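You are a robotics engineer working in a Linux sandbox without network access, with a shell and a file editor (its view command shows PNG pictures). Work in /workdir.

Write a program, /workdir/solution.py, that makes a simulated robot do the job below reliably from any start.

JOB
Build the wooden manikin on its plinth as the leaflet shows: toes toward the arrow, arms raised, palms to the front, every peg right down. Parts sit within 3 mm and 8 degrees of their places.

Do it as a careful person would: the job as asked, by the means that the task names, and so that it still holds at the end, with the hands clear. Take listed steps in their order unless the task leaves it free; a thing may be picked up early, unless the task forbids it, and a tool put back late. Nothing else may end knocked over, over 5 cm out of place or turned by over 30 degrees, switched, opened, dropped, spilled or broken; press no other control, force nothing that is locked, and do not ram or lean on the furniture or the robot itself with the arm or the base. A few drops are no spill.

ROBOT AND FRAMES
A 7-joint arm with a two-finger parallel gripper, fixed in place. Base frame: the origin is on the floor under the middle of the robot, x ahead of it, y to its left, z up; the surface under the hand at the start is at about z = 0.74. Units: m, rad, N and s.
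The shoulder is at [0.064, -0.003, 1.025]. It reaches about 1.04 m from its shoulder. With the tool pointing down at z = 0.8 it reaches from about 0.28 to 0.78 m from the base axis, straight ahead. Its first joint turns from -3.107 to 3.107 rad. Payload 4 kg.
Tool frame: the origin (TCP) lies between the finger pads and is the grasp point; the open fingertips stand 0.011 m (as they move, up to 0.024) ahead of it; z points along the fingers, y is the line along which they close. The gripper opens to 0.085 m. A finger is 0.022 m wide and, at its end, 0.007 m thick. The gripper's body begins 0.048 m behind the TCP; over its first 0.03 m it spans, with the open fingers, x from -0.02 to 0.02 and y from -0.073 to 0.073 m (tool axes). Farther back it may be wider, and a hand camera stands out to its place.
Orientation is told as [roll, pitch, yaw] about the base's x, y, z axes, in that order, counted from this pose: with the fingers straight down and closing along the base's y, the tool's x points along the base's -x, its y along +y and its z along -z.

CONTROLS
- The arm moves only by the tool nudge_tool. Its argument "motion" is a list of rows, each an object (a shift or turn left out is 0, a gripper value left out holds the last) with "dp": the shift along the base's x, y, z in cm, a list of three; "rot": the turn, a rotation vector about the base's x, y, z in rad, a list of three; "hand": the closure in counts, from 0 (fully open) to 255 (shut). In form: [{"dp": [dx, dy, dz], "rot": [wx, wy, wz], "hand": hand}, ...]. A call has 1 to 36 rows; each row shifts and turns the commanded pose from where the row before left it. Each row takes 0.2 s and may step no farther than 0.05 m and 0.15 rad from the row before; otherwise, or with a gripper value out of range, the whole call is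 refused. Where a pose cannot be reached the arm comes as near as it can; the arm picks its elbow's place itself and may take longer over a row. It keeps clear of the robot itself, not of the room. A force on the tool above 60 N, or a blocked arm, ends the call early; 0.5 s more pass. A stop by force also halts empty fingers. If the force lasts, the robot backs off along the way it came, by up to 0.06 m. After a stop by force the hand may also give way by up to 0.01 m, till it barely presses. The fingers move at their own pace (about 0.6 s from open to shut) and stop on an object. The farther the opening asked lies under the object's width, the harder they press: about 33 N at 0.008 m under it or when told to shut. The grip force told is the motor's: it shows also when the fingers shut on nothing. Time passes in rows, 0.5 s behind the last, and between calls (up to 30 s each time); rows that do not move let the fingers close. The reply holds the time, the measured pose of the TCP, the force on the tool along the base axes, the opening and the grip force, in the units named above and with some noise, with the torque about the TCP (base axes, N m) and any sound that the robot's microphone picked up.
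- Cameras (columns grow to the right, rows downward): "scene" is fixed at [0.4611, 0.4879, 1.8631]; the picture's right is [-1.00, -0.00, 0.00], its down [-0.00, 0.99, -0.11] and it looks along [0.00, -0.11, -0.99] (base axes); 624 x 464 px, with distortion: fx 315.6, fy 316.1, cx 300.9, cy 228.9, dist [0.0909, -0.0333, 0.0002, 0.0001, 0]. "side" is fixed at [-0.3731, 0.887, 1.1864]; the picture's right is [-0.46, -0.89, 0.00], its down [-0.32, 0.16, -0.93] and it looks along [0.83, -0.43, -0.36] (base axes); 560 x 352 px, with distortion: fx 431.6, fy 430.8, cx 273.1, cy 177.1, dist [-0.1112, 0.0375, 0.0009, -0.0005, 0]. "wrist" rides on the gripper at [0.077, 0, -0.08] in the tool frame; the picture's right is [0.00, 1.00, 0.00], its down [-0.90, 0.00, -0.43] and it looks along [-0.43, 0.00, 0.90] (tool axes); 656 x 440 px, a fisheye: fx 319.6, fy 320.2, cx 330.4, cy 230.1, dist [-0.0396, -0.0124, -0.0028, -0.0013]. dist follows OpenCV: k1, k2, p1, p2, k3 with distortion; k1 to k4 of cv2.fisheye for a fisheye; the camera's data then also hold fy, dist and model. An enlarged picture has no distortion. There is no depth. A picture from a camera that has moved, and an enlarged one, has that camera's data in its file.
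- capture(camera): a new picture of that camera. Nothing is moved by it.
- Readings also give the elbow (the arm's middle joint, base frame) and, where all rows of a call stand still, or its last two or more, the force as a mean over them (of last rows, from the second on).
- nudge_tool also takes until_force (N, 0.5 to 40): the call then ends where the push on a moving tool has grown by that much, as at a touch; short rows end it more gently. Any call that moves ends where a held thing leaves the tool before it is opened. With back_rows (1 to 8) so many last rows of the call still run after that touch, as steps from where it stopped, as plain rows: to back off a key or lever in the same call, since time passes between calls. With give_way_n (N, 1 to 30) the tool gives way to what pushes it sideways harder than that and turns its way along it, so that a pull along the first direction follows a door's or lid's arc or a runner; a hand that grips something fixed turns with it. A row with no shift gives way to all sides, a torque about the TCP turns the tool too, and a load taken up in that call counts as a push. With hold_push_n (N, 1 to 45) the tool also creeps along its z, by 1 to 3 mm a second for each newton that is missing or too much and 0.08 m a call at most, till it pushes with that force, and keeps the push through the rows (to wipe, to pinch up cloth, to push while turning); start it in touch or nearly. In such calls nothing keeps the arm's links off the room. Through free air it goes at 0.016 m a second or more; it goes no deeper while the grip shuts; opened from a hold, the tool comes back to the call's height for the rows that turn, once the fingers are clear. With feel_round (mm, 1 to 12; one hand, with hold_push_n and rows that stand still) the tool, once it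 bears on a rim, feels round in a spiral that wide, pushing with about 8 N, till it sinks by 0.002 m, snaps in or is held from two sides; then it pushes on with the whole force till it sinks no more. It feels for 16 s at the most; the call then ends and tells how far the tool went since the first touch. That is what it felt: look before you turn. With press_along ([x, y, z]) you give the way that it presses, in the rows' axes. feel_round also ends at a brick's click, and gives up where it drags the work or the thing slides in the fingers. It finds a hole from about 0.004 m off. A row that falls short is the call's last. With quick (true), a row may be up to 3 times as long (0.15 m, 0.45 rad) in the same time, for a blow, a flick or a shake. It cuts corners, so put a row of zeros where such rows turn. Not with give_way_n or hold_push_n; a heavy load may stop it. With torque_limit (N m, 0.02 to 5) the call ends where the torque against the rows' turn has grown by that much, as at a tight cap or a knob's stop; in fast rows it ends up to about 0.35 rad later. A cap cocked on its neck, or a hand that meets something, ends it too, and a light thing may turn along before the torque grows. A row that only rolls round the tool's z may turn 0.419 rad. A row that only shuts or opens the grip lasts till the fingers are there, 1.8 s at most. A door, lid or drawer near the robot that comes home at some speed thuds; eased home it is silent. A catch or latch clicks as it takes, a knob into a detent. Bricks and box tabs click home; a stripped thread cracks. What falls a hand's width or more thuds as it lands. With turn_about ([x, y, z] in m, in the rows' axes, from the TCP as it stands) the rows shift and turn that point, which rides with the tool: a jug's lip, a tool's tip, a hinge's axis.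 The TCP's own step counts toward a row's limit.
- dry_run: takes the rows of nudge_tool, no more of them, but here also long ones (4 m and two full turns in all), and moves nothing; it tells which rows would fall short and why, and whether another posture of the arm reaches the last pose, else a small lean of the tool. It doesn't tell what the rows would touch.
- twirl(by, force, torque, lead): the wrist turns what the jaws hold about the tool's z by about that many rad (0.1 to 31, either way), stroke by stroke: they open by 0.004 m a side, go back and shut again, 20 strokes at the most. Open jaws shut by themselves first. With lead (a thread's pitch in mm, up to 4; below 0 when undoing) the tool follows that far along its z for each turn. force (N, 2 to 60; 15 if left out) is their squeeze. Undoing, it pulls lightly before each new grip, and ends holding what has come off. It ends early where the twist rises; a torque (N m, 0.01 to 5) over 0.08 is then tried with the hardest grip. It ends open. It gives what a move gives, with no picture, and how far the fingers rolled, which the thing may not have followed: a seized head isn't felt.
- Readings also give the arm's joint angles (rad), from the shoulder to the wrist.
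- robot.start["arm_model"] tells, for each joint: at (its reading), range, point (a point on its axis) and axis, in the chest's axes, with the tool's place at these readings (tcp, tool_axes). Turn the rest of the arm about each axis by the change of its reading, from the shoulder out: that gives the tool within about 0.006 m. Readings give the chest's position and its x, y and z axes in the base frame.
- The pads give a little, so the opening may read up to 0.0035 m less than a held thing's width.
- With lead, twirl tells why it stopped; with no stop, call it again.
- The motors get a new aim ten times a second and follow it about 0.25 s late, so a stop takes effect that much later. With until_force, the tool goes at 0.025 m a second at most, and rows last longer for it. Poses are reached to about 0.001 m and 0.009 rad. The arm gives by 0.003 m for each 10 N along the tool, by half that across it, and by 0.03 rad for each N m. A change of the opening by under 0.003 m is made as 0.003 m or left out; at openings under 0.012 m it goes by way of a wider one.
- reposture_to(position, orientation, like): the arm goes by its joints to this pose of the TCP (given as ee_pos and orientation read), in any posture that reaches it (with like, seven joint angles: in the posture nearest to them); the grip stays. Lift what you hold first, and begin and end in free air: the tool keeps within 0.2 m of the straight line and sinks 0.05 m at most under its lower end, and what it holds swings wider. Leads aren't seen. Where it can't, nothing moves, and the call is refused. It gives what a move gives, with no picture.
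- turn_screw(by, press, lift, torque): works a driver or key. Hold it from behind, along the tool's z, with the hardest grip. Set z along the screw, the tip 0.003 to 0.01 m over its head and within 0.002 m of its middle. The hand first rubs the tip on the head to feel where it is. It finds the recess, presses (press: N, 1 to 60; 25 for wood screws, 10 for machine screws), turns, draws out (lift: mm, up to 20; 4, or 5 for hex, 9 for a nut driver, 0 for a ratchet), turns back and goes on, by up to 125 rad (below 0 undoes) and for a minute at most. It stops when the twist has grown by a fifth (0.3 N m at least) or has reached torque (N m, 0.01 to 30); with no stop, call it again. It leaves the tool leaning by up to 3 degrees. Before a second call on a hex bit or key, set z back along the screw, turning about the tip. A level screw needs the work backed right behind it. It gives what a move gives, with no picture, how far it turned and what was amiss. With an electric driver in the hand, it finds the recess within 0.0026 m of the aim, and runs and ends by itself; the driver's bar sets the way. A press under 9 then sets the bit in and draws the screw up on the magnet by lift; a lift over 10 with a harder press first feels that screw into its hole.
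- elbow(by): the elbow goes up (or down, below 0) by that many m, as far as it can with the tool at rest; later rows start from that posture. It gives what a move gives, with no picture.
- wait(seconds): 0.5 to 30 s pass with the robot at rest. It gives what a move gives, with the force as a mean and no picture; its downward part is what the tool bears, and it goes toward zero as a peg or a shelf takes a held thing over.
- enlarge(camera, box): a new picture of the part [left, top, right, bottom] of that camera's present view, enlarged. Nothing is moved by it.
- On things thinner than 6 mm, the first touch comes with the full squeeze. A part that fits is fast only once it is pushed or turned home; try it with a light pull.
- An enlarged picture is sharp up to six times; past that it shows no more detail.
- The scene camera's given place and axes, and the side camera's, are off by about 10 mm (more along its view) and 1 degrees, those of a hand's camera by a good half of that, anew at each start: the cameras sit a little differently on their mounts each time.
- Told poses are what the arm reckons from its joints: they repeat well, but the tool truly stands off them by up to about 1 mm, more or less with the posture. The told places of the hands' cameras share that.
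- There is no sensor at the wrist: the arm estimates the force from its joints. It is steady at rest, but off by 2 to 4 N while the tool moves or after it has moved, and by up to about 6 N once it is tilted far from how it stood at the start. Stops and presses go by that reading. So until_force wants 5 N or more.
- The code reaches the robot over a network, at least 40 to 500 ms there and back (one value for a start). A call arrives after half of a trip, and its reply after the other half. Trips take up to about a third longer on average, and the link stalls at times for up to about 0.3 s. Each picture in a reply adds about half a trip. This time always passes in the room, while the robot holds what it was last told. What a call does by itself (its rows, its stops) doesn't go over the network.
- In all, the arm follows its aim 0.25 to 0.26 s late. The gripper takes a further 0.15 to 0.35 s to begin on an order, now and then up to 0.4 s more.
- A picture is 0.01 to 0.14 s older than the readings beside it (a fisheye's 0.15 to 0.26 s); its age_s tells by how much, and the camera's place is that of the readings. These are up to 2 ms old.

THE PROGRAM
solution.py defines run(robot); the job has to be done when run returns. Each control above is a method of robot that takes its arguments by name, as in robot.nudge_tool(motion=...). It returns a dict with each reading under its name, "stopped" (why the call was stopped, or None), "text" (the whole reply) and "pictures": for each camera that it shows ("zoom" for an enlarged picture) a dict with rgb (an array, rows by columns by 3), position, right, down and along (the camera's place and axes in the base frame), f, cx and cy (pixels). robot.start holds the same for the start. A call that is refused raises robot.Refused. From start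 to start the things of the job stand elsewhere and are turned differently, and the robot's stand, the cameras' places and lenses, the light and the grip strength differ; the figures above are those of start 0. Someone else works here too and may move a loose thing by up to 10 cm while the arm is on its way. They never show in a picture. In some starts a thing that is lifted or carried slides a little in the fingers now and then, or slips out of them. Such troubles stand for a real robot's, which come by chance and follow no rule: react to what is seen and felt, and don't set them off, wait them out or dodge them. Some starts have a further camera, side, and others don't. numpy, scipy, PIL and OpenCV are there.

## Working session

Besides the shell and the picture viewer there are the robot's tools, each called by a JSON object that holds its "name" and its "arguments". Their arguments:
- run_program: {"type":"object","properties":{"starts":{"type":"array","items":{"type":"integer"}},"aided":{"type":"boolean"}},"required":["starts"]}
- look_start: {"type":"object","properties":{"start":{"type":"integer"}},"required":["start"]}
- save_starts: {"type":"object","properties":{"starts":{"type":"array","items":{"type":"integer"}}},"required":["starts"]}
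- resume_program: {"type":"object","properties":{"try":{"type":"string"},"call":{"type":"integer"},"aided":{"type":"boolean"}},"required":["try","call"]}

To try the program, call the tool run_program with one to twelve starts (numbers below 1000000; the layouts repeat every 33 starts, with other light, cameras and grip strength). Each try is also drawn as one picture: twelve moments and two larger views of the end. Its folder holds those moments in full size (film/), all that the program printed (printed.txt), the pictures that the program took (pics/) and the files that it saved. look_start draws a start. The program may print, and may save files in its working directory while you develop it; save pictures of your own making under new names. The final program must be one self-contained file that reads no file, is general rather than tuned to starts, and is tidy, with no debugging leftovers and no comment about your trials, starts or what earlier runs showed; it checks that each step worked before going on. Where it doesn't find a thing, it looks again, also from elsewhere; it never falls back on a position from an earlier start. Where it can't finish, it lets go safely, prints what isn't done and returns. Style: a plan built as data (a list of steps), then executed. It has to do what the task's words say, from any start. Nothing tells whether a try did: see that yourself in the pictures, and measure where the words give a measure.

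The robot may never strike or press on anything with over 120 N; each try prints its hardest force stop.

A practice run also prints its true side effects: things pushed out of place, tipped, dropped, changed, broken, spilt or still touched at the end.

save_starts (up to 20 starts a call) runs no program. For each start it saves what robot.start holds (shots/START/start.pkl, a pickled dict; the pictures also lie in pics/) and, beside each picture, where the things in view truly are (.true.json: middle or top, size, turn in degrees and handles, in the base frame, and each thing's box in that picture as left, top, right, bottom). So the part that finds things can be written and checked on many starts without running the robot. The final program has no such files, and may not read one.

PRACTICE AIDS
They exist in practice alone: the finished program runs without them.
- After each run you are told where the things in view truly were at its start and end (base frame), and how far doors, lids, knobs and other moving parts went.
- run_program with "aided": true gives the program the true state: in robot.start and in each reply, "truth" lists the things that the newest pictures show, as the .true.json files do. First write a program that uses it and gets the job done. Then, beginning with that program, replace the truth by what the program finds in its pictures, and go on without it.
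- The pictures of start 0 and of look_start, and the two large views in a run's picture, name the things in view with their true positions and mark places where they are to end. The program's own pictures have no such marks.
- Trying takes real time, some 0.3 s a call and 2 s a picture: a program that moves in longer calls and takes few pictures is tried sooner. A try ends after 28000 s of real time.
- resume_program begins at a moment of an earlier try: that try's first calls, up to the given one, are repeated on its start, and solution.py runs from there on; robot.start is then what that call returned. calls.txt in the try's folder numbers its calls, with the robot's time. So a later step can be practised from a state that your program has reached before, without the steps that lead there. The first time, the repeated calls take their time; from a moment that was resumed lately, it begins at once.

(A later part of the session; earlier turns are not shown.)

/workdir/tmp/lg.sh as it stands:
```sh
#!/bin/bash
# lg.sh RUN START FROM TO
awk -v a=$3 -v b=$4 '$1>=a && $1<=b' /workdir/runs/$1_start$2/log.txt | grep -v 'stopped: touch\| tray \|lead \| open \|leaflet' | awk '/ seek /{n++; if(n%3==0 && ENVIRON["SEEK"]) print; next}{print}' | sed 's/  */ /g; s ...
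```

```bash
cd /workdir; head -c 29000 dev/src/50_job.py
```

```text
# ---------------------------------------------------------------- the job

@dataclass(frozen=True)
class Step:
    name: str
    kind: Kind
    sockets: tuple        # (the name of a part, the number of its socket) for each peg
    turn: float = 0.0     # about the vertical, from the plinth


# The leaflet's order; it leaves free which side of a pair comes first.
PLAN = [
    Step('right foot', FOOT, (('plinth', 0),)),
    Step('left foot', FOOT, (('plinth', 1),)),
    Step('right shin', SHIN, (('right foot', 0),)),
    Step('left shin', SHIN, (('left foot', 0),)),
    Step('right thigh', THIGH, (('right shin', 0),)),
    Step('left thigh', THIGH, (('left shin', 0),)),
    Step('hips', HIPS, (('right thigh', 0), ('left thigh', 0))),
    Step('chest', CHEST, (('hips', 0),)),
    Step('head', HEAD, (('chest', 0),)),
    Step('right upper arm', UPPER_ARM, (('chest', 1),), np.pi),
    Step('left upper arm', UPPER_ARM, (('chest', 2),)),
    Step('right forearm', FOREARM, (('right upper arm', 0),)),
    Step('left forearm', FOREARM, (('left upper arm', 0),)),
    Step('right hand', HAND, (('right forearm', 0),)),
    Step('left hand', HAND, (('left forearm', 0),)),
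]

# Where a peg tries for its socket: mm away from the camera, and sideways.
SEARCH = [(0, 0), (0, 0), (1.5, 0), (-1.5, 0), (0, 1.5), (0, -1.5)]
# How a peg that sticks in the mouth is eased in: a step aside (mm along x and y), then a push (N).
PUSHES = [((0, 0), 6), ((0, 0), 12), ((0, 0), 18), ((1, 0), 15), ((-2, 0), 15), ((1, 1), 15), ((0, -2), 15)]
CLEAR = PEG + 3 * MM      # how high over its place a part is lined up
SEATED = 1.0 * MM         # a part that stands no higher than this is right down
PATIENCE = 15             # tries in a row without a step forward
TIME_LIMIT = 4200         # seconds


class Hand:
    """Takes, holds and puts down parts."""

    def __init__(self, eyes, finder):
        self.eyes, self.finder, self.arm, self.room = eyes, finder, eyes.arm, eyes.room

    def look_again(self, part):
        """Corrects a loose part's pose by a close picture."""
        views, others = [self.eyes.close_up(part.middle, 2.6 * part.kind.radius)], self.room.things(part)
        seen = fit(part, views, others, NEAR, slack((2, 2, 3), (2, 2, 0.5)))
        share = support(seen, views, others)
        log('   at pick', (seen.middle - part.middle) * 1e3, difference(seen.pose, part.pose)[0] / DEG, '%.2f' % share)  # dev
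        if share < 0.5:
            keep('gone', (part, views))  # dev
            self.room.lose(part)
            raise Trouble(f'the {part.kind.name} is not where it was')
        part.pose = seen.pose

    def take(self, part, move):
        arm, tip = self.arm, Z * fingertip(move.width)
        arm.open_to(move.width + OPEN_BY)
        arm.travel(backed_off(part.pose @ move.grip))
        self.look_again(part)
        tool = part.pose @ move.grip
        arm.settle(backed_off(tool), tip)
        touched = arm.straight(tool, 0.005, until_force=7)
        blocked = touched and np.linalg.norm(difference(tool, arm.tool)[1]) > 2 * MM
        if not blocked:
            if not touched:
                arm.settle(tool, tip)
            log('   open %.1f' % (arm.opening * 1e3 - move.width * 1e3), (apply(arm.tool, tip) - apply(tool, tip)) * 1e3)  # dev
            arm.open_to(0.0)
        log('   closed %.1f for %.1f' % (arm.opening * 1e3, move.width * 1e3), arm.force, arm.reply['grasp_force'])  # dev
        if blocked or abs(arm.opening - move.width + 0.5 * MM) > 3.5 * MM:
            self.room.lose(part)
            arm.open_to(max(arm.opening, move.width) + OPEN_BY)
            arm.straight(backed_off(arm.tool), 0.01)
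            raise Trouble(f'the fingers did not close on the {part.kind.name}')
        self.room.loose.remove(part)
        held = inverse(arm.tool) @ part.pose
        arm.held = Part(part.kind, shifted(held, -Y * apply(held @ move.grip, tip)[1]))
        arm.nudge([row(Z * 0.003)] * 5 + [row(Z * 0.01)] * 3)

    def shove(self, part):
        """Pushes a part that cannot be taken to where there is more room."""
        arm = self.arm
        start, end, shift = Planner(self.room).stroke(part)
        log('== shove', part.kind.name, shift * 1e3, 'tilt %.0f' % (np.arccos(-start[2, 2]) / DEG))  # dev
        arm.open_to(0.0)
        arm.travel(backed_off(start))
        self.look_again(part)
        if not arm.straight(start, 0.005, until_force=7):
            arm.straight(end, 0.003, until_force=9)
            part.pose = shifted(part.pose, shift)
        self.room.lose(part)
        arm.straight(backed_off(arm.tool), 0.01)

    def picture(self, rested=False):
        return self.eyes.close_up(self.arm.load.middle, 2.3 * self.arm.held.kind.radius + 0.012, rested)

    def seek(self, views):
        """Where the held part is seen: as it was thought to lie, close to that, and wherever it may have slid to.

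        Each of the three comes with its merit; the farther it would have swung, the less that is.
        It may also have rolled or come to lean, and an oval part that was held by its edges may lie flat by now.
        """
        tool, before, others = self.arm.tool, self.arm.load, self.room.things()
        pads = apply(tool, Z * (fingertip(self.arm.opening) - 0.01))
        across = np.cross(tool[:3, 1], before.pose[:3, :3] @ unit(before.kind.spindle[1]))

        def rated(part, usual):
            swing = np.linalg.norm(difference(part.pose, usual)[0])
            return support(part, views, others) + 0.15 * socket_support(part, views, others) - 0.25 * swing, part

        def fitted(swing, shift, reaches, turns, shifts, roll=0, lean=0):
            rolled = before.pose @ before.kind.rolled(roll * DEG)
            start = Part(before.kind, moved(rolled, np.r_[(tool[:3, 1] * swing + across * lean) * DEG, shift], pads))
            stiffness = slack(turns, shifts, tool[:3, :3])
            return rated(fit(start, views, others, reaches, stiffness, apply(inverse(before.pose), pads), sockets=True), rolled)

        found = [fitted(0, 0 * Z, NEAR[1:], (2, 3, 3), 0.5)]
        found += [fitted(swing, 0 * Z, NEAR, (2.5, 8, 4), (4, 0.6, 4)) for swing in (0, -6, 6, -13, 13, -21, 21)]
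        if max(merit for merit, _ in found) < 0.8:
            found += [fitted(swing, 0 * Z, NEAR, 8, (4, 0.6, 4), lean=lean) for swing in (0, -6, 6) for lean in (-12, -6, 6, 12)]
            found += [fitted(swing, 0 * Z, NEAR, 8, (4, 0.6, 4), roll)
                      for swing in (0, -10, 10) for roll in (-35, -22, -11, 11, 22, 35) if before.kind.ways < 4]
        if max(merit for merit, _ in found) < 0.62:
            edgewise = before.kind.ways == 2 and abs(before.pose[:3, 0] @ tool[:3, 1]) > 0.7
            found += [fitted(swing, shift, WIDE[1:], (5, 15, 6), (8, 1, 8), roll) for swing in np.arange(-5, 6) * 11
                      for shift in (0 * Z, -0.008 * Z, 0.008 * tool[:3, 2]) for roll in ((0, 90) if edgewise else (0,))]
        for m, p in (rated(before, before.pose), found[0], max(found, key=lambda f: f[0])): log('      seek', (apply(p.pose, apply(inverse(before.pose), pads)) - pads) @ tool[:3, :3] * 1e3, difference(p.pose, before.pose)[0] @ tool[:3, :3] / DEG, '%.2f' % m)  # dev
        return rated(before, before.pose), found[0], max(found, key=lambda f: f[0])

    def measure(self, views):
        """Finds how the part lies in the fingers; tells whether it was seen well."""
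        views = [view.carried_to(self.arm.tool) for view in views]
        _, close, best = self.seek(views)
        merit, part = best if best[0] > close[0] + 0.06 else close
        if merit < 0.65 or merit > close[0]: keep('held', (part, views, self.arm.load))  # dev
        if merit > 0.4:
            turned_part, lead = squared(part, views, self.room.things(), 6 * DEG)
            self.arm.held = Part(part.kind, inverse(self.arm.tool) @ (turned_part if lead > 1 else part).pose)
        return merit > 0.4

    def has_slid(self, view, earlier=None):
        """Tells whether the part has clearly slid in the fingers, and if so notes how it lies now.

        A pose that suits an earlier picture too is so much the less a sign of that.
        """
        (unmoved, before), _, (merit, part) = self.seek([view])
        if earlier:
            views, others = [earlier.carried_to(self.arm.tool)], self.room.things()
            merit -= max(support(part, views, others) - support(before, views, others), 0)
        slide = np.linalg.norm(np.cross(part.skin - before.skin, unit(part.skin - view.eye)), axis=1).max()
        log('   slid? %.1f mm, %.2f -> %.2f' % (slide * 1e3, unmoved, merit))  # dev
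        if slide < 1 * MM or merit < max(unmoved + 0.16, 0.5):
            return False
        self.arm.held = Part(part.kind, inverse(self.arm.tool) @ part.pose)
        return True

    def let_go(self):
        """Opens the fingers and draws them back; gives the part."""
        arm, part = self.arm, self.arm.load
        arm.held = None
        arm.open_to(arm.opening + OPEN_BY)
        arm.straight(backed_off(arm.tool), 0.005)
        return part

    def put_down(self, rest=None):
        """Sets the held part on the table, at a site if it can, and looks how it lies."""
        arm = self.arm
        for _ in range(2):
            self.measure([self.picture()])
            if not rest or rest.cost_as_held(arm.held, arm.opening) == np.inf:
                rest = Planner(self.room).rest_for(arm.held, arm.opening, arm.tool[:3, 3])
            tool = rest.pose @ inverse(arm.held.pose)
            arm.travel(raised(tool))
        if not arm.straight(raised(tool, 0.005), 0.005, until_force=6):
            arm.settle(raised(tool, 0.005), arm.held.middle)
            arm.slide(-Z * 0.007, 0.001, until_force=5)
        part = self.let_go()
        self.room.lose(part)
        self.finder.examine(part.middle)


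class Builder:
    """Works through the plan."""

    def __init__(self, robot):
        self.room = Room(Linkage(robot.start))
        self.arm = Arm(robot, self.room)
        _CLOCK[0] = self.arm  # dev
        self.eyes = Eyes(robot, self.arm)
        self.finder = Finder(robot, self.eyes, [step.kind for step in PLAN])
        self.hand = Hand(self.eyes, self.finder)
        self.under_way = None           # the step whose part is being carried
        self.aim = None                 # the pose that it is carried to

    # ------------------------------------------------------------ the figure

    def parents(self, step):
        return [self.room.plinth if name == 'plinth' else self.room.built[name] for name, _ in step.sockets]

    def mouths(self, step):
        return np.array([apply(part.pose, part.kind.sockets[k]) for part, (_, k) in zip(self.parents(step), step.sockets)])

    def goal(self, step):
        """Where a step's part belongs, by where the parts under it are."""
        mouths = self.mouths(step)
        yaw = heading(mouths[1] - mouths[0]) if len(mouths) > 1 else heading(self.room.plinth.pose[:3, 0]) + step.turn
        return flat_pose(*mouths.mean(0), yaw)

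    def measure_parents(self, step, views):
        """Corrects the poses of the parts under a step; tells whether they were seen well."""
        for part in self.parents(step):
            others = self.room.things(part)
            stiffness = slack((0.2, 0.2, 1) if part.kind is PLINTH else (0.7, 0.7, 1.5), (1.5, 1.5, 0.3))
            found = [fit(part, views, others, NEAR, stiffness)]
            if presence(found[0], views, others) < 0.55:
                found += [fit(Part(part.kind, shifted(part.pose, shift)), views, others, NEAR[2:], stiffness)
                          for shift in plane_grid((0, 0), 5 * MM, 2.5 * MM, 0).reshape(-1, 3)]
            share, seen = max(((presence(p, views, others), p) for p in found), key=lambda f: f[0])
            log('   socket', part.kind.name, (seen.middle - part.middle) * 1e3, difference(seen.pose, part.pose)[0] / DEG, '%.2f' % share)  # dev
            if share < 0.3:
                keep('socket', (part, views))  # dev
                return False
            part.pose = seen.pose
        return True

    def inspect(self, step):
        """Measures how a built part sits; gives how far it stands above its place."""
        part, views = self.room.built[step.name], []
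        for enough in (0.5, 0.45, 0.37):
            views += self.eyes.look_around(part.middle - Z * 0.01, 0.13, 2, views, best_slant=0.9, distances=(0.22,))
            self.measure_parents(step, views)
            goal, others = self.goal(step), self.room.things(part)
            found = [fit(Part(part.kind, raised(goal, height * MM)), views, others, NEAR,
                         slack((2 + height, 2 + height, 3), (0.7, 0.7, 3)), 0 * Z) for height in (0, 3, 6, 9)]
            share, seen = max(((presence(p, views, others), p) for p in found), key=lambda f: f[0])
            shift = (seen.pose - goal)[:3, 3]
            log('   SITS', step.name, shift * 1e3, difference(seen.pose, goal)[0] / DEG, '%.2f' % share)  # dev
            keep('sits', (step.name, seen, views))  # dev
            if share > enough and np.linalg.norm(shift[:2]) < 2.5 * MM:
                part.pose = seen.pose
                return shift[2]
            if share < 0.15:
                break
        if not self.finder.follow_plinth():
            self.room.lose(part, lodged(part, views, others))
        raise Trouble(f'the {step.name} is not in its place')

    def press(self, part, proud, force):
        """Presses a part down with the shut fingertips."""
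        self.arm.open_to(0.0)
        tool = Planner(self.room).pressing_pose(part)
        self.arm.travel(raised(tool, 0.025))
        self.arm.settle(raised(tool, 0.005), Z * fingertip(0.0))
        self.arm.slide(-Z * (proud + 0.01), 0.001, until_force=force)
        log('   pressed', (self.arm.tool - tool)[:3, 3] * 1e3, self.arm.force)  # dev
        self.arm.slide(Z * (proud + 0.03), 0.005)

    def make_sure(self, step):
        """Sees to it that a built part is right down."""
        for force in (9, 13, 18):
            proud = self.inspect(step)
            if proud < SEATED:
                return
            self.press(self.room.built[step.name], proud, force)
        if self.inspect(step) > 2 * SEATED:
            self.room.loose.append(self.room.built.pop(step.name))
            raise Trouble(f'the {step.name} does not go down')

    def review(self):
        """Checks the plinth, and the topmost parts, which show that those under them are in place too."""
        self.finder.follow_plinth()
        for step in reversed(PLAN):
            bearing = {name for other in PLAN if other.name in self.room.built for name, _ in other.sockets}
            if step.name in self.room.built and step.name not in bearing:
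                self.make_sure(step)

    # ------------------------------------------------------------ pegs into sockets

    def tool_for(self, step):
        """The best pose of the tool that has the held part in its place."""
        held = self.arm.held
        sites = Planner(self.room).goal_sites(step.kind, self.goal(step))
        costs = [site.cost_as_held(held, self.arm.opening) + np.linalg.norm(difference(site.pose, self.aim)[0]) * 2 for site in sites]
        if min(costs) == np.inf:
            raise Trouble(f'the {step.name} cannot be set in as it lies in the fingers')
        self.aim = sites[np.argmin(costs)].pose
        return self.aim @ inverse(held.pose)

    def spying_poses(self, step):
        """Two poses above the goal from which the camera sees past the held part to the sockets."""
        arm, shape, cloud = self.arm, self.arm.shape(), self.room.cloud(self.mouths(step).mean(0))
        tool = self.tool_for(step)
        rim = np.vstack([mouth + turned([(-4 * MM, 9 * MM)])[::2] for mouth in self.mouths(step)])
        solids = gripper(arm.opening)[1][:7] + [planes @ inverse(arm.held.pose) for planes in arm.held.kind.faces]
        shifts, merits = [], []
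        for shift in itertools.product(*[np.arange(-2, 3) * 0.015] * 2, (0.028, 0.045)):
            T = shifted(tool, shift)
            if arm.linkage.solve(T)[1][0] > 0 and self.room.gap(T, shape, cloud) > 4 * MM:
                hidden = np.any([crosses(planes, self.eyes.mount[:3, 3], apply(inverse(T), rim)) for planes in solids], 0)
                shifts.append(shift)
                merits.append(-hidden.mean() - 3 * np.linalg.norm(shift))
        if not shifts:
            raise Trouble(f'there is no room above the place of the {step.name}')
        shifts, sight = np.array(shifts), unit(rim.mean(0) - apply(tool, self.eyes.mount[:3, 3]))
        last = shifts[np.argmax(merits)]
        first = shifts[np.argmax(merits + 8 * np.minimum(np.linalg.norm(np.cross(shifts - last, sight), axis=1), 0.05))]
        return shifted(tool, first), shifted(tool, last)

    def take_aim(self, step):
        """Measures the held part and its sockets from right above them, and brings its peg close to them."""
        sockets, held = [], []
        for tool in self.spying_poses(step):
            self.arm.travel(tool)
            if step.kind is FOOT:
                sockets.append(self.eyes.close_up(self.room.plinth.middle, 0.19))
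            else:
                sockets.append(self.eyes.close_up(self.mouths(step).mean(0) - Z * 0.012, 0.1))
            held.append(self.hand.picture(True))
        keep('aim', (step.name, self.parents(step), sockets, held, self.arm.load, self.room.things()))  # dev
        if not self.hand.measure(held) and not self.hand.measure(held[1:]):
            raise Trouble(f'the {step.name} is not seen well in the fingers')
        for view in sockets:
            view.hiding = [Part(step.kind, view.tool @ self.arm.held.pose)]
        if not self.measure_parents(step, sockets):
            raise Trouble(f'the place of the {step.name} is not seen where it was')
        self.arm.travel(raised(self.tool_for(step), 0.024))
        self.arm.straight(raised(self.tool_for(step), CLEAR), 0.005, until_force=6)

    def line_up(self, step, height, offset):
        """Brings the held part upright to a height over its place, and so far beside it; gives a last picture of it."""
        for _ in range(5):
            view, tool = self.hand.picture(), self.tool_for(step)
            away = unit((self.aim[:3, 3] - view.eye) * (1, 1, 0))
            tool = shifted(tool, Z * height + (offset[0] * away + offset[1] * np.cross(Z, away)) * MM)
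            if not self.arm.trim(tool, apply(self.arm.held.pose, -Z * PEG)):
                tip = apply(self.arm.held.pose, -Z * PEG); log('   lined up', _, (apply(self.arm.tool, tip) - apply(tool, tip)) * 1e3, difference(self.arm.tool, tool)[0] / DEG)  # dev
                keep('over', (step.name, self.room.things(), view, self.arm.load))  # dev
                return view
        log('   not lined up')  # dev
        return self.hand.picture()

    def miss(self, step):
        """How far the held part is from its place."""
        return self.arm.load.pose[:3, 3] - self.goal(step)[:3, 3]

    def push_home(self, step, earlier):
        """Pushes the lined-up part down, and tells whether its peg went in.

        A peg that has entered is not drawn back, as the part under it would come along.
        """
        for aside, force in PUSHES:
            base = self.arm.force  # dev
            self.arm.slide(np.r_[aside, 0] * MM)
            self.arm.slide(-Z * (self.miss(step)[2] + 2.5 * MM), 0.001, until_force=force)
            log('   down to %.1f' % (self.miss(step)[2] * 1e3), self.arm.force - base)  # dev
            view = self.hand.picture()
            self.hand.has_slid(view, earlier)
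            keep('down', (step.name, self.room.things(), view, self.arm.load))  # dev
            miss = self.miss(step)
            log('   miss', miss * 1e3)  # dev
            if np.linalg.norm(miss[:2]) > 3.5 * MM or miss[2] > PEG + 0.3 * MM or self.arm.load.pose[2, 2] < np.cos(9 * DEG):
                return False
            if miss[2] < (2 if force < 15 else 5) * MM:
                return True
        return miss[2] < 8 * MM

    def insert(self, step):
        """Brings the held part over its sockets, pushes it home and lets go."""
        measured = None
        for k, offset in enumerate(SEARCH):
            if k == 1 or self.arm.held is not measured:
                self.take_aim(step)
                if self.hand.has_slid(self.line_up(step, CLEAR, offset)):
                    self.arm.slide(Z * 0.01, 0.005)
                    self.take_aim(step)
                measured = self.arm.held
            if self.push_home(step, self.line_up(step, CLEAR, offset)):
                self.under_way, self.room.built[step.name] = None, Part(step.kind, self.goal(step))
                self.hand.let_go()
                return
            self.arm.slide(Z * (CLEAR - self.miss(step)[2]), 0.002)
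        raise Trouble(f'the {step.name} does not find its socket')

    # ------------------------------------------------------------ the course of the work

    def pending(self):
        return [step for step in PLAN if step.name not in self.room.built]

    def choose(self, steps, parts):
        """Which of some like steps to take first, with which part and move, so that the other one stays easy too."""
        options = [(np.inf, steps[0], parts[0], None)]
        for step, part in itertools.product(steps, parts):
            move = Planner(self.room).next_move(part, self.goal(step))
            if move:
                planner = Planner(self.room.after(step.name, part, self.goal(step)))
                later = [planner.next_move(other, self.goal(last))
                         for last, other in itertools.product(steps, parts) if last is not step and other is not part]
                options.append((move.cost + sum(m.cost if m else 20 for m in later), step, part, move))
        return min(options, key=lambda option: option[0])[1:]

    def advance(self):
        """Builds the next part in, or brings it to where it can be taken better."""
        steps = [step for step in self.pending() if step.kind is self.pending()[0].kind]
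        if all(part.kind is not steps[0].kind for part in (*self.room.loose, *self.room.lost)):
            self.finder.find_again(steps[0].kind, self.room.plinth.middle)
        while self.room.lost:
            lost = self.room.lost.pop()
            self.finder.find_again(lost.kind, lost.middle)
        parts = [part for part in self.room.loose if part.kind is steps[0].kind]
        if not parts:
            return self.look_in_place(steps)
        step, part, move = self.choose(steps, parts)
        if not move:
            return self.hand.shove(part)
        log('==', step.name, 'cost %.2f' % move.cost, 'final' if move.target.final else 'rest %.0f' % (np.arccos(move.target.pose[2, 2]) / DEG), 'w %.1f' % (move.width * 1e3), 'tilts %.0f %.0f' % tuple(np.arccos(-(T @ move.grip)[2, 2]) / DEG for T in (part.pose, move.target.pose)), 'tcp', move.grip[:3, 3] * 1e3)  # dev
        self.hand.take(part, move)
        if move.target.final:
            self.under_way, self.aim = step, move.target.pose
            self.insert(step)
            return self.make_sure(step)
        return self.hand.put_down(move.target)

    def look_in_place(self, steps):
        """A part that is nowhere on the table may be in its place after all."""
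        for step in steps:
            self.room.built[step.name] = Part(step.kind, self.goal(step))
            with suppress(Trouble):
                return self.make_sure(step)
            self.room.built.pop(step.name, None)
        raise Trouble(f'the {steps[0].name} is not to be found')

    def recover(self):
        """After trouble: frees the hand, and checks the figure. A part that slipped over its place may be in it."""
        step, self.under_way = self.under_way, None
        self.arm.slide(Z * 0.025, 0.005, until_force=8)
        if self.arm.held:
            self.hand.put_down()
        elif step and np.linalg.norm(self.room.lost[-1].middle - self.goal(step)[:3, 3]) < 0.075:
            self.room.built[step.name] = Part(step.kind, self.goal(step))
        self.review()

    def build(self):
        self.arm.slide(Z * max(0.0, 1.07 - self.arm.tool[2, 3]))
        self.finder.explore()
        keep('room', dict(table=self.room.table, edges=self.room.edges, leaflet=self.room.leaflet, trays=self.room.trays, plinth=self.room.plinth, loose=self.room.loose, errors=self.arm.errors))  # dev
        log('explored; missing', [k.name for k in self.finder.missing()], 'surveys', self.finder.surveys, self.arm.errors * 1e3)  # dev
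        best, tries, troubled = 0, 0, False
        while tries < PATIENCE:
            try:
                if troubled:
                    self.recover()
                elif not self.pending():
                    self.review()
                troubled = False
                if not self.pending():
                    return
                self.advance()
            except Trouble as trouble:
                print('Trouble:', trouble)
                log('TROUBLE', trouble)  # dev
                troubled = True
            best, tries = (len(self.room.built), 0) if len(self.room.built) > best else (best, tries + 1)
        raise Trouble('there were too many tries in vain')

    def withdraw(self):
        """Lets go of what is held, and takes the hand well away from the figure."""
        if self.arm.held:
            self.hand.put_down()
        if self.room.plinth:
            side = heading(self.room.plinth.middle)
            self.arm.travel(hanging(turn(Z * (side - np.copysign(0.7, side))) @ (0.5, 0, 1.1)))


def run(robot):
    _LOG[0] = _LOG[0] or open('log.txt', 'w')  # dev
    builder, left = Builder(robot), []
    for phase, deadline, name in ((builder.build, TIME_LIMIT, 'the last check'), (builder.withdraw, np.inf, 'drawing back')):
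        try:
            builder.arm.deadline = deadline
            phase()
        except (Trouble, TimeUp) as trouble:
            print('Given up:', trouble)
            left.append(name)
    left = [step.name for step in builder.pending()] + left
    print('Not done: ' + ', '.join(left) if left else 'The manikin is built.')
    log('END', left, 'cpu %.0f' % _time.process_time())  # dev
```

```bash
cd /workdir; cat dev/src/30_arm.py
```

```text
# ---------------------------------------------------------------- the arm

def about(axis, angles):
    return Rotation.from_rotvec(np.outer(angles, axis)).as_matrix()


class Linkage:
    """The arm with its elbow straight above the line from shoulder to wrist, for planning."""

    FLIP = np.diag([-1.0, -1.0, 1.0])
    LOW = np.array([-1.7, -0.18, 0.3, -2.1, 0.3, -2.88])
    HIGH = np.array([1.62, 1.6, 2.42, 2.1, 1.97, 2.88])

    def __init__(self, start):
        model = start['arm_model']
        joints = np.array(model['point'])
        self.shoulder = np.array(start['chest position']) + (joints[0, 0], joints[0, 1], joints[1, 2])
        self.upper, self.fore = np.linalg.norm(joints[[3, 5]] - joints[[1, 3]], axis=1)
        self.hand = np.linalg.norm(model['tcp'] - joints[5])

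    def solve(self, poses):
        """Six joint angles for each tool pose, and by how much they keep off their limits."""
        T = np.reshape(poses, (-1, 4, 4))
        d = T[:, :3, 3] - self.hand * T[:, :3, 2] - self.shoulder
        reach, a, b = np.linalg.norm(d, axis=1), self.upper, self.fore
        swing = np.arctan2(d[:, 1], d[:, 0])
        bend = np.arccos(np.clip((reach ** 2 - a * a - b * b) / (2 * a * b), -1, 1))
        lean = np.arccos(d[:, 2] / reach) - np.arctan2(b * np.sin(bend), a + b * np.cos(bend))
        M = (about(Z, swing) @ about(Y, lean + bend)).transpose(0, 2, 1) @ T[:, :3, :3] @ self.FLIP
        q = np.c_[swing, lean, bend, -np.arctan2(M[:, 1, 2], M[:, 0, 2]),
                  np.arccos(np.clip(M[:, 2, 2], -1, 1)), -np.arctan2(M[:, 2, 1], -M[:, 2, 0])]
        return q, np.minimum(q - self.LOW, self.HIGH - q).min(1)

    def place(self, angles):
        """Tool poses, elbows and wrists for rows of joint angles."""
        q = np.atleast_2d(angles)
        upper = about(Z, q[:, 0]) @ about(Y, q[:, 1])
        fore = upper @ about(Y, q[:, 2])
        T = np.tile(np.eye(4), (len(q), 1, 1))
        T[:, :3, :3] = fore @ about(Z, -q[:, 3]) @ about(Y, q[:, 4]) @ about(Z, -q[:, 5]) @ self.FLIP
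        elbow = self.shoulder + self.upper * upper[:, :, 2]
        wrist = elbow + self.fore * fore[:, :, 2]
        T[:, :3, 3] = wrist + self.hand * T[:, :3, 2]
        return T, elbow, wrist


class Room:
    """What is known to stand where."""

    def __init__(self, linkage):
        self.linkage = linkage
        self.table = TABLE
        self.unknown_height = 0.25      # things that are not found yet stand no higher
        self.edges = np.zeros((0, 3))   # the lines that bound the table's top
        self.leaflet = None
        self.trays = []
        self.plinth = None
        self.loose = []
        self.built = {}
        self.chance = np.random.default_rng(0)
        self.lost = []                  # parts that went missing, where they were last

    def parts(self):
        return [*self.loose, *self.built.values()]

    def things(self, without=None):
        return [thing for thing in (self.plinth, *self.trays, *self.parts()) if thing and thing is not without]

    def lose(self, part, seen=None):
        """Notes that a part is no longer where it was thought to be, and where it is seen instead."""
        self.loose = [other for other in self.loose if other is not part]
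        self.built = {name: other for name, other in self.built.items() if other is not part}
        (self.loose if seen else self.lost).append(seen or part)

    def after(self, name, part, goal):
        """The room as it would be with a loose part built in."""
        room = copy.copy(self)
        room.loose = [other for other in self.loose if other is not part]
        room.built = {**self.built, name: Part(part.kind, goal)}
        return room

    def inside(self, points):
        """How far points lie within the table's edges."""
        return -(points[..., :2] @ self.edges[:, :2].T + self.edges[:, 2]).max(-1, initial=-1)

    def backed(self, eye, points):
        """Which points are seen against the table's top, and not against the floor or the leaflet."""
        landing = eye + (points - eye) * (eye[2] - TABLE) / (eye[2] - points[..., 2:])
        backed = self.inside(landing) > 12 * MM
        if self.leaflet is not None:
            backed &= ~crosses(faces(self.leaflet), eye, landing.reshape(-1, 3)).reshape(backed.shape)
        return backed

    def mark_wood(self, view):
        """Sharpens a picture's map of wood by what is known to lie behind each pixel."""
        rays = view.rays(4)
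        ends = (view.eye + rays * (TABLE - view.eye[2]) / np.minimum(rays[..., 2:], -0.01)).reshape(-1, 3)
        bare, tray, plinth = self.backed(view.eye, ends), *np.zeros((2, len(ends)), bool)
        for stand in filter(None, (*self.trays, self.plinth)):
            planes = stand.kind.faces[0] @ inverse(stand.pose)
            bare &= ~crosses(planes - (0, 0, 0, 2 * MM), view.eye, ends)
            (plinth if stand is self.plinth else tray)[crosses(planes - (0, 0, 0, 1.5 * MM), view.eye, ends)] = True
        view.wood = wood_map(view.rgb, *(cv2.resize(mask.reshape(rays.shape[:2]).astype(np.float32), view.size) > 0.5
                                         for mask in (bare, tray & ~plinth, plinth)))

    def cloud(self, site=None, without=None):
        """Points on all that is in the hand's way; they lie closer together near a site."""
        points = [turned([(z, 0.07) for z in np.arange(0.7, 1.12, 0.03)]) + (*self.linkage.shoulder[:2], 0)]
        if self.leaflet is not None:
            points.append(skin(self.leaflet, 0.015))
        for thing in self.things(without):
            points.append(apply(thing.pose, thing.kind.sparse_skin))
            if site is not None:
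                points.append(thing.skin[np.linalg.norm(thing.skin - site, axis=1) < 0.075])
        points = np.vstack(points)
        return points[points[:, 2] > self.table + 2 * MM]

    def forearm_gap(self, tool, cloud):
        high = cloud[cloud[:, 2] > TABLE + 0.12]
        high = high[np.hypot(high[:, 0], high[:, 1]) > 0.17]
        _, (elbow,), (wrist,) = self.linkage.place(self.linkage.solve(tool)[0])
        share = np.clip((high - wrist) @ (elbow - wrist) / self.linkage.fore ** 2, 0, 1)
        return np.linalg.norm(high - wrist - np.outer(share, elbow - wrist), axis=1).min(initial=1) - 0.07

    def gap(self, tool, shape, cloud):
        """How far the hand and the forearm keep off the table and a cloud of points."""
        return min(shape.lowest(tool) - self.table - self.unknown_height, shape.gap(apply(inverse(tool), cloud)),
                   self.forearm_gap(tool, cloud))


def line_between(A, B, step, turn_step=0.1):
    """Poses on the straight way from A to B, without A."""
    spin, shift = difference(B, A)
    n = int(max(np.linalg.norm(shift) / step, np.linalg.norm(spin) / turn_step)) + 1
    return [pose(turn(spin * k / n) @ A[:3, :3], A[:3, 3] + shift * k / n) for k in range(1, n + 1)]


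def row(shift=(0, 0, 0), spin=(0, 0, 0)):
    return {'dp': [100 * float(d) for d in shift], 'rot': [float(w) for w in spin]}


class Arm:
    SHIFT_STEP, TURN_STEP = 1 * MM, 0.5 * DEG   # the least that it moves along and about a base axis

    def __init__(self, robot, room):
        self.robot, self.room, self.linkage = robot, room, room.linkage
        self.held = None                        # the part in the fingers, in the tool's frame
        self.errors = np.zeros(11)
        self.deadline = np.inf
        self.note(robot.start)

    def note(self, reply):
        self.reply = reply
        self.posture = Posture(reply, self.robot.start['arm_model'])
        self.opening = reply['opening']
        self.force = np.array(reply['wrist_force'])  # dev
        if self.held and self.opening < 3 * MM:
            lost, self.held = self.load, None
            self.room.lose(lost)
            raise Trouble(f'the {lost.kind.name} slipped out of the fingers')
        return reply.get('stopped')

    @property
    def tool(self):
        return self.posture.tool(self.errors)

    @property
    def load(self):
        """The part in the fingers, in the base frame."""
        return Part(self.held.kind, self.tool @ self.held.pose)

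    def shape(self):
        return Shape(self.opening, self.held)

    def angles(self):
        """The present posture in the linkage's terms."""
        q = self.linkage.solve(self.tool)[0][0]
        roll = self.reply['joint angles'][6]
        q[5] = roll + wrapped(q[5] - roll)
        return q

    def nudge(self, rows, **options):
        """Runs some rows; tells why it stopped, if it did."""
        for i in range(0, len(rows), 36):
            try:
                stopped = self.note(self.robot.nudge_tool(motion=rows[i:i + 36], **options))
            except self.robot.Refused as refusal:
                raise Trouble(f'a move was refused: {refusal}') from refusal
            if stopped:
                log('      stopped:', stopped[:90] if 'as was asked' not in stopped else 'touch', self.force)  # dev
                return stopped
        return None

    def follow(self, poses, **options):
        poses = [T for A, B in zip([self.tool, *poses], poses) for T in line_between(A, B, 0.049, 0.148)]
        return self.nudge([row(*difference(B, A)[::-1]) for A, B in zip([self.tool, *poses], poses)], **options)

    def straight(self, goal, step=0.025, **options):
        return self.follow(line_between(self.tool, goal, step), **options)

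    def slide(self, shift, step=0.025, **options):
        """Shifts by whole steps, which the arm follows more exactly than other ways."""
        shift = np.round(np.asarray(shift) / self.SHIFT_STEP) * self.SHIFT_STEP
        n = int(np.ceil(np.linalg.norm(shift) / step))
        return self.nudge([row(shift / n)] * n, **options) if n else None

    def trim(self, goal, point):
        """Moves by whole steps so that a point that rides with the tool nears its place; tells whether it had to."""
        spin, shift = difference(goal, self.tool)[0], apply(goal, point) - apply(self.tool, point)
        spins = (np.round(spin / self.TURN_STEP) + list(itertools.product((-1, 0, 1), (-1, 0, 1), (0,)))) * self.TURN_STEP
        wanted = shift - np.cross(spins, self.tool[:3, :3] @ point)
        shifts = np.round(wanted / self.SHIFT_STEP) * self.SHIFT_STEP
        weight = (1, 1, 0.2, 0.025, 0.025, 0.025)
        misses = np.linalg.norm(np.c_[wanted - shifts, spin - spins] * weight, axis=1)
        k = misses.argmin()
        if np.linalg.norm(np.r_[shift, spin] * weight) < misses[k] + 0.15 * MM:
            return False
        n = int(max(np.linalg.norm(shifts[k]) / 0.005, np.linalg.norm(spins[k]) / 0.03)) + 1
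        self.nudge([row(shifts[k] / n, spins[k] / n)] * n, until_force=10)
        return True

    def settle(self, goal, point):
        for _ in range(3):
            if not self.trim(goal, point):
                break

    def ways(self, goal, detour, width):
        """Joint angles along many ways to a goal. They pass over or beside both ends; half of them keep low for long."""
        chance, count = np.random.default_rng(detour), 300
        spread = np.linspace(0, width, count)[:, None] ** 0.7 * (0.13, 0.13, 0.16)
        first, last = np.array([[self.tool] * count, [goal] * count])
        shifts = chance.normal(0, spread, (2, count, 3)) * chance.uniform(0, 1.3, (2, count, 1))
        shifts[1, ::3] = shifts[0, ::3]
        shifts[..., 2] = np.abs(shifts[..., 2])
        first[:, :3, 3] += shifts[0]
        last[:, :3, 3] += shifts[1]
        low = np.where((first > last)[:, 2:3, 3:], first, last)
        low[:, 2, 3] = np.minimum(first, last)[:, 2, 3]
        stops = np.stack([self.linkage.solve(T)[0] for T in (first, low, last)], 1)
        stops[::2, 1] = stops[::2, ::2].mean(1)
        start, end = self.angles(), self.linkage.solve(goal)[0][0]
        stops = np.clip(stops + chance.normal(0, 0.1 * detour, stops.shape),
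                        np.minimum(self.linkage.LOW, start), np.maximum(self.linkage.HIGH, start))
        stops = np.hstack([np.tile(start, (count, 1, 1)), stops, np.tile(end, (count, 1, 1))])
        shares = [np.interp(np.linspace(-0.6, 4.6, 66), range(5), one) for one in np.eye(5)]
        return ndimage.gaussian_filter1d(shares, 1.8, mode='nearest').T @ stops

    def ranked(self, ways):
        """Some ways, each with how many rows along it its points lie; the shortest come first.

        A part is best carried low, and well within the table's edges.
        """
        poses = self.linkage.place(ways.reshape(-1, 6))[0].reshape(*ways.shape[:2], 4, 4)
        moves, places = np.diff(poses, axis=1, prepend=poses[:, :1]), poses[..., :3, 3]
        rows = np.maximum(np.linalg.norm(moves[..., :3, 3], axis=2) / 0.04,
                          np.linalg.norm(moves[..., :3, :3], axis=(2, 3)) / 0.17)
        height = places[..., 2] - TABLE
        risk = height / 0.08 + 8 * np.maximum(1 - self.room.inside(places) / (0.08 + height / 2), 0)
        return [(ways[k], np.cumsum(rows[k])) for k in np.argsort((rows * (1 + risk * bool(self.held))).sum(1))]

    def route(self, goal, detour=0):
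        """Tool poses, a row apart, on a short way to the goal that keeps clear of the room; each detour gives another."""
        if self.linkage.solve(goal)[1][0] < -0.03:
            raise NoWay('a pose is out of reach')
        shape, cloud = self.shape(), self.room.cloud()
        ends = [min(self.room.gap(T, shape, cloud), 0.03) for T in (self.tool, goal)]
        least, best = 1.0, None         # how much of the room to spare a way gives up, and that way
        for way, run in (found for width in (1, 3, 5) for found in self.ranked(self.ways(goal, detour, width))):
            marks = np.linspace(0, run[-1], int(run[-1] * 2) + 2)
            marks = marks[np.argsort(np.arange(len(marks)) * 0.382 % 1)]
            worst = 0.0
            for mark, T in zip(marks, self.along(way, run, marks)):
                wanted = min(0.03, ends[0] + 0.004 * mark, ends[1] + 0.004 * (run[-1] - mark))
                worst = max(worst, (wanted - 0.002 - self.room.gap(T, shape, cloud)) / (0.002 + 0.6 * max(wanted, 0)))
                if worst >= least:
                    break
            else:
                count = int(run[-1]) + 2
                eased = np.interp(np.arange(1, count + 2), (0, 2, count, count + 2), (0, 1, count - 1, count))
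                least, best = worst, [*self.along(way, run, eased * run[-1] / count), goal]
                if not least:
                    break
        if not best:
            raise NoWay('there is no clear way')
        if least: log('      tight way %.2f' % least)  # dev
        return best

    def along(self, way, run, marks):
        """The tool's poses at some marks on a way, given how far each of the way's points lies along it."""
        return self.linkage.place(np.transpose([np.interp(marks, run, angles) for angles in way.T]))[0]

    def raise_elbow(self):
        """Brings the elbow back over the line from shoulder to wrist, with the tool at rest."""
        like = np.insert(self.angles(), 2, 0.0).tolist()
        with suppress(self.robot.Refused):
            self.note(self.robot.reposture_to(position=self.reply['ee_pos'], orientation=self.reply['orientation'], like=like))

    def travel(self, goal):
        if self.reply['t'] > self.deadline:
            raise TimeUp('the time is up')
        for detour in range(4):
            if self.follow(self.route(goal, detour)):
                raise Trouble('the arm was stopped on its way')
            spin, shift = difference(goal, self.tool)
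            there = np.linalg.norm(shift) < 0.01 and np.linalg.norm(spin) < 0.05
            if not there: log('      short', shift * 1e3, spin, self.reply['joint angles'], self.linkage.solve(goal)[0], self.reply['text'][-200:])  # dev
            if abs(self.reply['joint angles'][2]) > 0.2 or not there:
                self.raise_elbow()
            if there:
                return
        raise NoWay('the arm fell short')

    def open_to(self, width):
        self.nudge([{'hand': int(round(255 * np.clip(1 - width / FULL_OPENING, 0, 1)))}])

    def rest(self, seconds=0.5):
        self.note(self.robot.wait(seconds=seconds))


class Eyes:
    """The hand camera."""

    def __init__(self, robot, arm):
        self.robot, self.arm, self.room = robot, arm, arm.room
        self.lens = robot.start['pictures']['wrist']
        self.size = np.array(self.lens['rgb'].shape[1::-1])
        self.mount = inverse(arm.posture.told) @ told_pose(self.lens)

    def view(self, picture):
        """A new picture as a view. Its place also tells the tool's, more steadily than the readings do."""
        self.arm.posture.told = told_pose(picture) @ inverse(self.mount)
        view = View(picture, self.arm.posture, self.arm.errors)
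        self.room.mark_wood(view)
        return view

    def wide(self):
        self.arm.rest()
        return self.view(self.robot.capture(camera='wrist')['pictures']['wrist'])

    def close_up(self, point, size, rested=False):
        """An enlarged picture of what lies within a size around a point."""
        if not rested:
            self.arm.rest()
        local = apply(inverse(self.arm.posture.camera(self.arm.errors, self.mount)), point)
        half = np.clip(size / 2 / np.linalg.norm(local) * self.lens['f'], 55, self.size[1] / 2)
        middle = np.clip(project(self.lens, local), half, self.size - half)
        reply = self.robot.enlarge(camera='wrist', box=[int(v) for v in (*(middle - half), *(middle + half))])
        return self.view(reply['pictures']['zoom'])

    def aimed(self, eye, target, up, above=0.0):
        """The tool pose that has the camera at a place and a target so far above the picture's middle."""
        along = unit(target - eye)
        right = unit(np.cross(along, up))
        return pose(np.c_[right, np.cross(along, right), along] @ turn(-X * above), eye) @ inverse(self.mount)

    def look_around(self, point, size, count, earlier=(), best_slant=0.5, distances=(0.24,), rolls=(None,)):
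        """Pictures of a point from several sides; enlarged ones if a size is given."""
        views, cloud = [], self.room.cloud()
        others = cloud[np.linalg.norm((cloud - point)[:, :2], axis=1) > 0.04]
        for k in range(count):
            distance, wanted_roll = distances[k % len(distances)], rolls[k % len(rolls)]
            choices = np.array(list(itertools.product((0.2, 0.5, 0.75, 1.0), np.arange(12) * np.pi / 6,
                                                      np.arange(-3, 4) * 0.6, (distance, distance + 0.08))))
            slant, side, roll, far = choices.T
            rays = np.c_[np.sin(slant) * np.cos(side), np.sin(slant) * np.sin(side), np.cos(slant)]
            tools = np.array([self.aimed(point + ray * d, point, turn(Z * (heading(point) + r)) @ X, 12 * DEG)
                              for ray, r, d in zip(rays, roll, far)])
            angles, margins = self.arm.linkage.solve(tools)
            costs = 0.15 * np.abs(angles - self.arm.angles()).max(1) + np.abs(slant - best_slant) + 4 * far
            if wanted_roll is not None:
                costs += 0.6 * np.abs(roll - wanted_roll)
            for view in (*earlier, *views):
                costs += 1.5 * np.maximum(0.8 - np.arccos(np.clip(rays @ unit(view.eye - point), -1, 1)), 0)
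            hidden = [(np.linalg.norm(np.cross(others - point, ray), axis=1)[(others - point) @ ray > 0] < 0.02).any()
                      for ray in rays[::14]]
            costs += np.repeat(hidden, 14)
            shape = self.arm.shape()
            free = (tools[j] for j in np.argsort(costs) if margins[j] > 0.05 and self.room.gap(tools[j], shape, cloud) > 0.025)
            for tool in itertools.islice(free, 0, 30, 10):
                with suppress(NoWay):
                    self.arm.travel(tool)
                    views.append(self.close_up(point, size) if size else self.wide())
                    break
        if not views:
            raise Trouble('a place cannot be looked at')
        return views
```

```bash
cd /workdir; grep -n 'arrow\|plinth' runs/027_start217/log.txt | head -12; tmp/lg.sh 027 217 400 760 | head -60; ls runs/027_start217 | head -50
```

```text
2:  85 plinth [399.21 547.54 760.2 ] support 0.88 [-15.29   0.54  -4.15  -0.74  -4.85  -9.35  -0.64  -0.49  -1.11   0.6   -0.64]
3:  85 arrow 0.6868617 0.7454914
63: 439    socket plinth [-0.34 -0.07 -0.03] [0.02 0.2  0.  ] 0.96
80: 464    socket plinth [ 0.12 -0.04 -0.06] [ 0.02 -0.03  0.01] 0.94
139: 524    socket plinth [-0.03  0.23 -0.02] [-0.05  0.13 -0.02] 0.92
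198: 600    socket plinth [0.24 0.16 0.24] [ 0.09 -0.06  0.03] 0.94
288: 704    socket plinth [ 0.46  0.44 -0.15] [-0.03 -0.05 -0.05] 0.94
326: 781    plinth [0.49 0.17 0.02] 0.88
334: 805    socket plinth [ 0.11 -0.23 -0.32] [0.1  0.03 0.02] 0.96
364: 836    socket plinth [0.04 0.22 0.02] [0.07 0.03 0.05] 0.97
420: 946    plinth [0.36 0.04 0.22] 0.88
428: 972    socket plinth [ 0.22 -0.04  0.01] [ 0.07 -0.02  0.01] 0.96
 402 spot [506.2 148.51] hand [504.1 147.32 764.76] 0.94
 402 explored; missing [] surveys 1 [-15.93 1.39 -1.53 -1.25 -4.97 -9.25 -1.56 -0.32 0.69 -0.02 -0.57]
 402 == right foot cost 1.70 final w 15.8 tilts 18 30 tcp [1.55 2.68 39.56]
 420 at pick [-0.06 -0.15 0.09] [-0.19 -0.33 -0.13] 0.97
 427 closed 15.2 for 15.8 [-0.7 0.5 -0.2] 28.9
 439 socket plinth [-0.34 -0.07 -0.03] [0.02 0.2 0. ] 0.96
 451 lined up 1 [-0.17 -0.17 0.24] [0.08 -0.52 0.06]
 451 slid? 0.3 mm, 0.93 -> 0.95
 453 lined up 0 [-0.16 -0.16 0.24] [0.08 -0.53 0.06]
 455 down to 11.4 [0.3 -0.1 0.9]
 456 slid? 0.2 mm, 0.96 -> 0.97
 456 miss [-0.02 -0.05 10.95]
 464 socket plinth [0.12 -0.04 -0.06] [0.02 -0.03 0.01] 0.94
 476 lined up 1 [-0.02 0.2 0.1 ] [0.05 0.1 0.14]
 476 slid? 0.2 mm, 0.92 -> 0.93
 478 lined up 0 [-0.02 0.2 0.1 ] [0.05 0.1 0.14]
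 480 down to 11.2 [-0.2 0.1 0.9]
 481 slid? 0.2 mm, 0.94 -> 0.94
 481 miss [0.2 -0.05 10.61]
 485 down to 11.3 [0.6 -0.3 -0.2]
 486 slid? 0.6 mm, 0.83 -> 0.97
 486 miss [-0.22 -0.02 10.71]
 490 down to 11.1 [0. 0. 1.7]
 491 slid? 1.1 mm, 0.60 -> 0.99
 491 miss [0.15 -0.1 10.39]
 496 down to 10.8 [-1.9 -1.9 -0.1]
 497 slid? 0.7 mm, 0.68 -> 0.98
 497 miss [1.59 0.04 10.39]
 502 down to 10.7 [-0.1 -2.5 -0.2]
 503 slid? 0.8 mm, 0.68 -> 0.99
 503 miss [-0.26 0.19 10.28]
 508 down to 10.7 [-0.5 -1.8 -1.5]
 509 slid? 1.3 mm, 0.53 -> 0.94
 509 miss [0.38 0.43 10.42]
 514 down to 11.0 [2.1 0.8 -0.5]
 516 slid? 0.7 mm, 0.70 -> 0.99
 516 miss [0.04 -1.49 10.45]
 524 socket plinth [-0.03 0.23 -0.02] [-0.05 0.13 -0.02] 0.92
 544 not lined up
 545 slid? 0.7 mm, 0.81 -> 0.93
 552 lined up 2 [-0.02 -0.06 -0.46] [0.02 0.47 0.17]
 554 down to 11.0 [0.3 -0.2 0.6]
 555 slid? 0.7 mm, 0.81 -> 0.80
 555 miss [1.5 -0.52 10.74]
 559 down to 11.0 [0. 0.6 0.6]
 560 slid? 0.7 mm, 0.80 -> 0.88
 560 miss [1.08 -0.66 10.59]
 565 down to 10.9 [0.7 -0.3 2.3]
 566 slid? 0.6 mm, 0.76 -> 0.93
 566 miss [1.73 -0.91 10.53]
 570 down to 10.8 [0.3 0.5 0.1]
 572 slid? 1.1 mm, 0.70 -> 0.84
 572 miss [2.57 -0.28 10.46]
 576 down to 11.0 [0.2 -0.7 -1.3]
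 578 slid? 1.1 mm, 0.58 -> 0.86
 578 miss [0.62 -0.6 9.99]
 583 down to 10.5 [-0.2 0. -1.9]
 584 slid? 1.8 mm, 0.85 -> 0.88
 584 miss [1.8 0.31 10.06]
 589 down to 10.3 [0.6 -1.5 1.1]
calls.txt
film
film.png
k001_wide.pkl
k002_plinth.pkl
k003_miss.pkl
k004_sight.pkl
k005_room.pkl
k006_aim.pkl
k007_over.pkl
k008_over.pkl
k009_down.pkl
k010_aim.pkl
k011_over.pkl
k012_over.pkl
k013_down.pkl
k014_down.pkl
k015_down.pkl
k016_down.pkl
k017_down.pkl
k018_down.pkl
k019_down.pkl
k020_aim.pkl
k021_over.pkl
k022_down.pkl
k023_down.pkl
k024_down.pkl
k025_down.pkl
k026_down.pkl
k027_down.pkl
k028_down.pkl
k029_aim.pkl
k030_over.pkl
k031_down.pkl
k032_down.pkl
k033_down.pkl
k034_down.pkl
k035_down.pkl
k036_down.pkl
k037_down.pkl
k038_over.pkl
k039_down.pkl
k040_down.pkl
k041_down.pkl
k042_down.pkl
k043_aim.pkl
k044_held.pkl
k045_over.pkl
k046_over.pkl
k047_down.pkl
```

```bash
cd /workdir; grep -h 'arrow' runs/02[4-7]_start*/log.txt | awk '{printf "%.2f %.2f | ", $3, $4}'; echo; cat tmp/q1.py | head -30; cat tmp/k.py | head -40
```

```text
1.07 0.00 | -0.09 0.47 | 0.97 0.00 | 0.00 0.99 | 0.01 0.93 | 0.63 1.08 | 0.01 1.00 | 0.01 1.05 | 0.69 0.01 | -0.02 0.90 | 0.00 1.00 | 0.02 0.88 | 0.05 0.92 | 0.98 0.00 | 0.01 0.95 | 0.01 1.01 | 1.01 0.02 | 0.77 0.02 | 1.05 0.01 | 0.04 0.92 | 0.04 1.00 | 0.03 0.97 | 0.07 0.89 | 0.99 0.07 | 0.00 1.02 | -0.02 1.19 | 0.02 1.01 | -0.69 0.43 | 0.98 0.04 | -0.04 1.16 | 0.98 0.05 | 0.78 0.04 | 0.80 0.49 | 0.03 0.89 | 1.14 0.02 | 0.03 1.03 | -0.21 1.01 | 0.02 1.03 | 0.69 0.75 | 1.03 0.03 | 
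import sys; sys.path.insert(0,'/workdir/dev')
from dv import *
import time
def room_of(run):
    d=unpack(pickle.load(open(glob.glob(run+'/k*_room.pkl')[0],'rb')))
    s=int(run.split('start')[-1])%33
    room=Room(Linkage(pickle.load(open(f'/workdir/shots/{s}/start.pkl','rb'))))
    for k in ('table','edges','leaflet','trays','plinth','loose'): setattr(room,k,d[k])
    room.unknown_height=0
    return room
def K(run,n): return unpack(pickle.load(open(glob.glob(f'{run}/k{n:03d}_*.pkl')[0],'rb')))
if __name__=='__main__':
    run='/workdir/runs/018_start30'; room=room_of(run)
    room.loose=[p for p in room.loose if p.kind is not FOOT]
    views=K(run,7)[2]
    for v in views: room.mark_wood(v)
    for vs in (views[:3],views[3:]):
        t=time.time(); part,share=identify(np.array((.753,.004,.764)),vs,room,[FOOT],False); print(part and part.middle,share,time.time()-t)
    corners,wide=K(run,30)
    room.built={'a':K(run,17)[1]}
    for v in wide: room.mark_wood(v)
    sv=Survey(room,corners,wide); pts,sh=sv.wood()
    found=heaps(pts,sh,room.parts(),[])
    print([(np.round(s[:2]*1e3),int(w),bool(g)) for (s,w),g in zip(found,sv.glare([f[0] for f in found]))])
    ims=[(v.wood*255).astype(np.uint8)[...,None].repeat(3,2) for v in views[:4]]
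    for v in wide:
        c=v.pixels(room.plinth.middle)
        if (c>30).all() and (c<v.size-30).all():
            ims+=[cv2.resize(cv2.getRectSubPix(im,(120,120),(float(c[0]),float(c[1]))),(360,360)) for im in (v.raw[...,::-1].copy(),(v.wood*255).astype(np.uint8)[...,None].repeat(3,2))]
    mont(ims,'/workdir/tmp/a.png',6,280)
import sys; sys.path.insert(0,'/workdir/dev')
from dv import *
ims=[]
for pat in sys.argv[2:]:
  for f in sorted(glob.glob(pat)):
    d=unpack(pickle.load(open(f,'rb'))); t=f.split('_')[-1][:-4]; n=len(ims)
    if t=='aim': ims+=[draw(v,d[1]) for v in d[2]]+[draw(v,[Part(d[4].kind,v.tool@inverse(d[3][-1].tool)@d[4].pose)]) for v in d[3]]
    if t in('over','down'): ims.append(draw(d[2],[d[3]],d[1]))
    if t=='held':
        for v in d[1]: ims.append(draw(v.carried_to(d[1][-1].tool),[d[0]]))
    if t=='sits': ims+=[draw(v,[d[1]]) for v in d[2]]
    if t in('gone','socket'): ims+=[draw(v,[d[0]]) for v in d[1]]
    if t=='miss': ims+=[v.raw[...,::-1].copy() for v in d[1]]
    if t in('again','wide'): ims+=[v.raw[...,::-1].copy() for v in d[1]]
    for im in ims[n:]: cv2.putText(im,f.split('/')[-1][:-4],(5,25),0,.8,(255,0,255),2)
c=int(sys.argv[1]); mont(ims,'/workdir/tmp/a.png',c,min(440,1800//c))
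```

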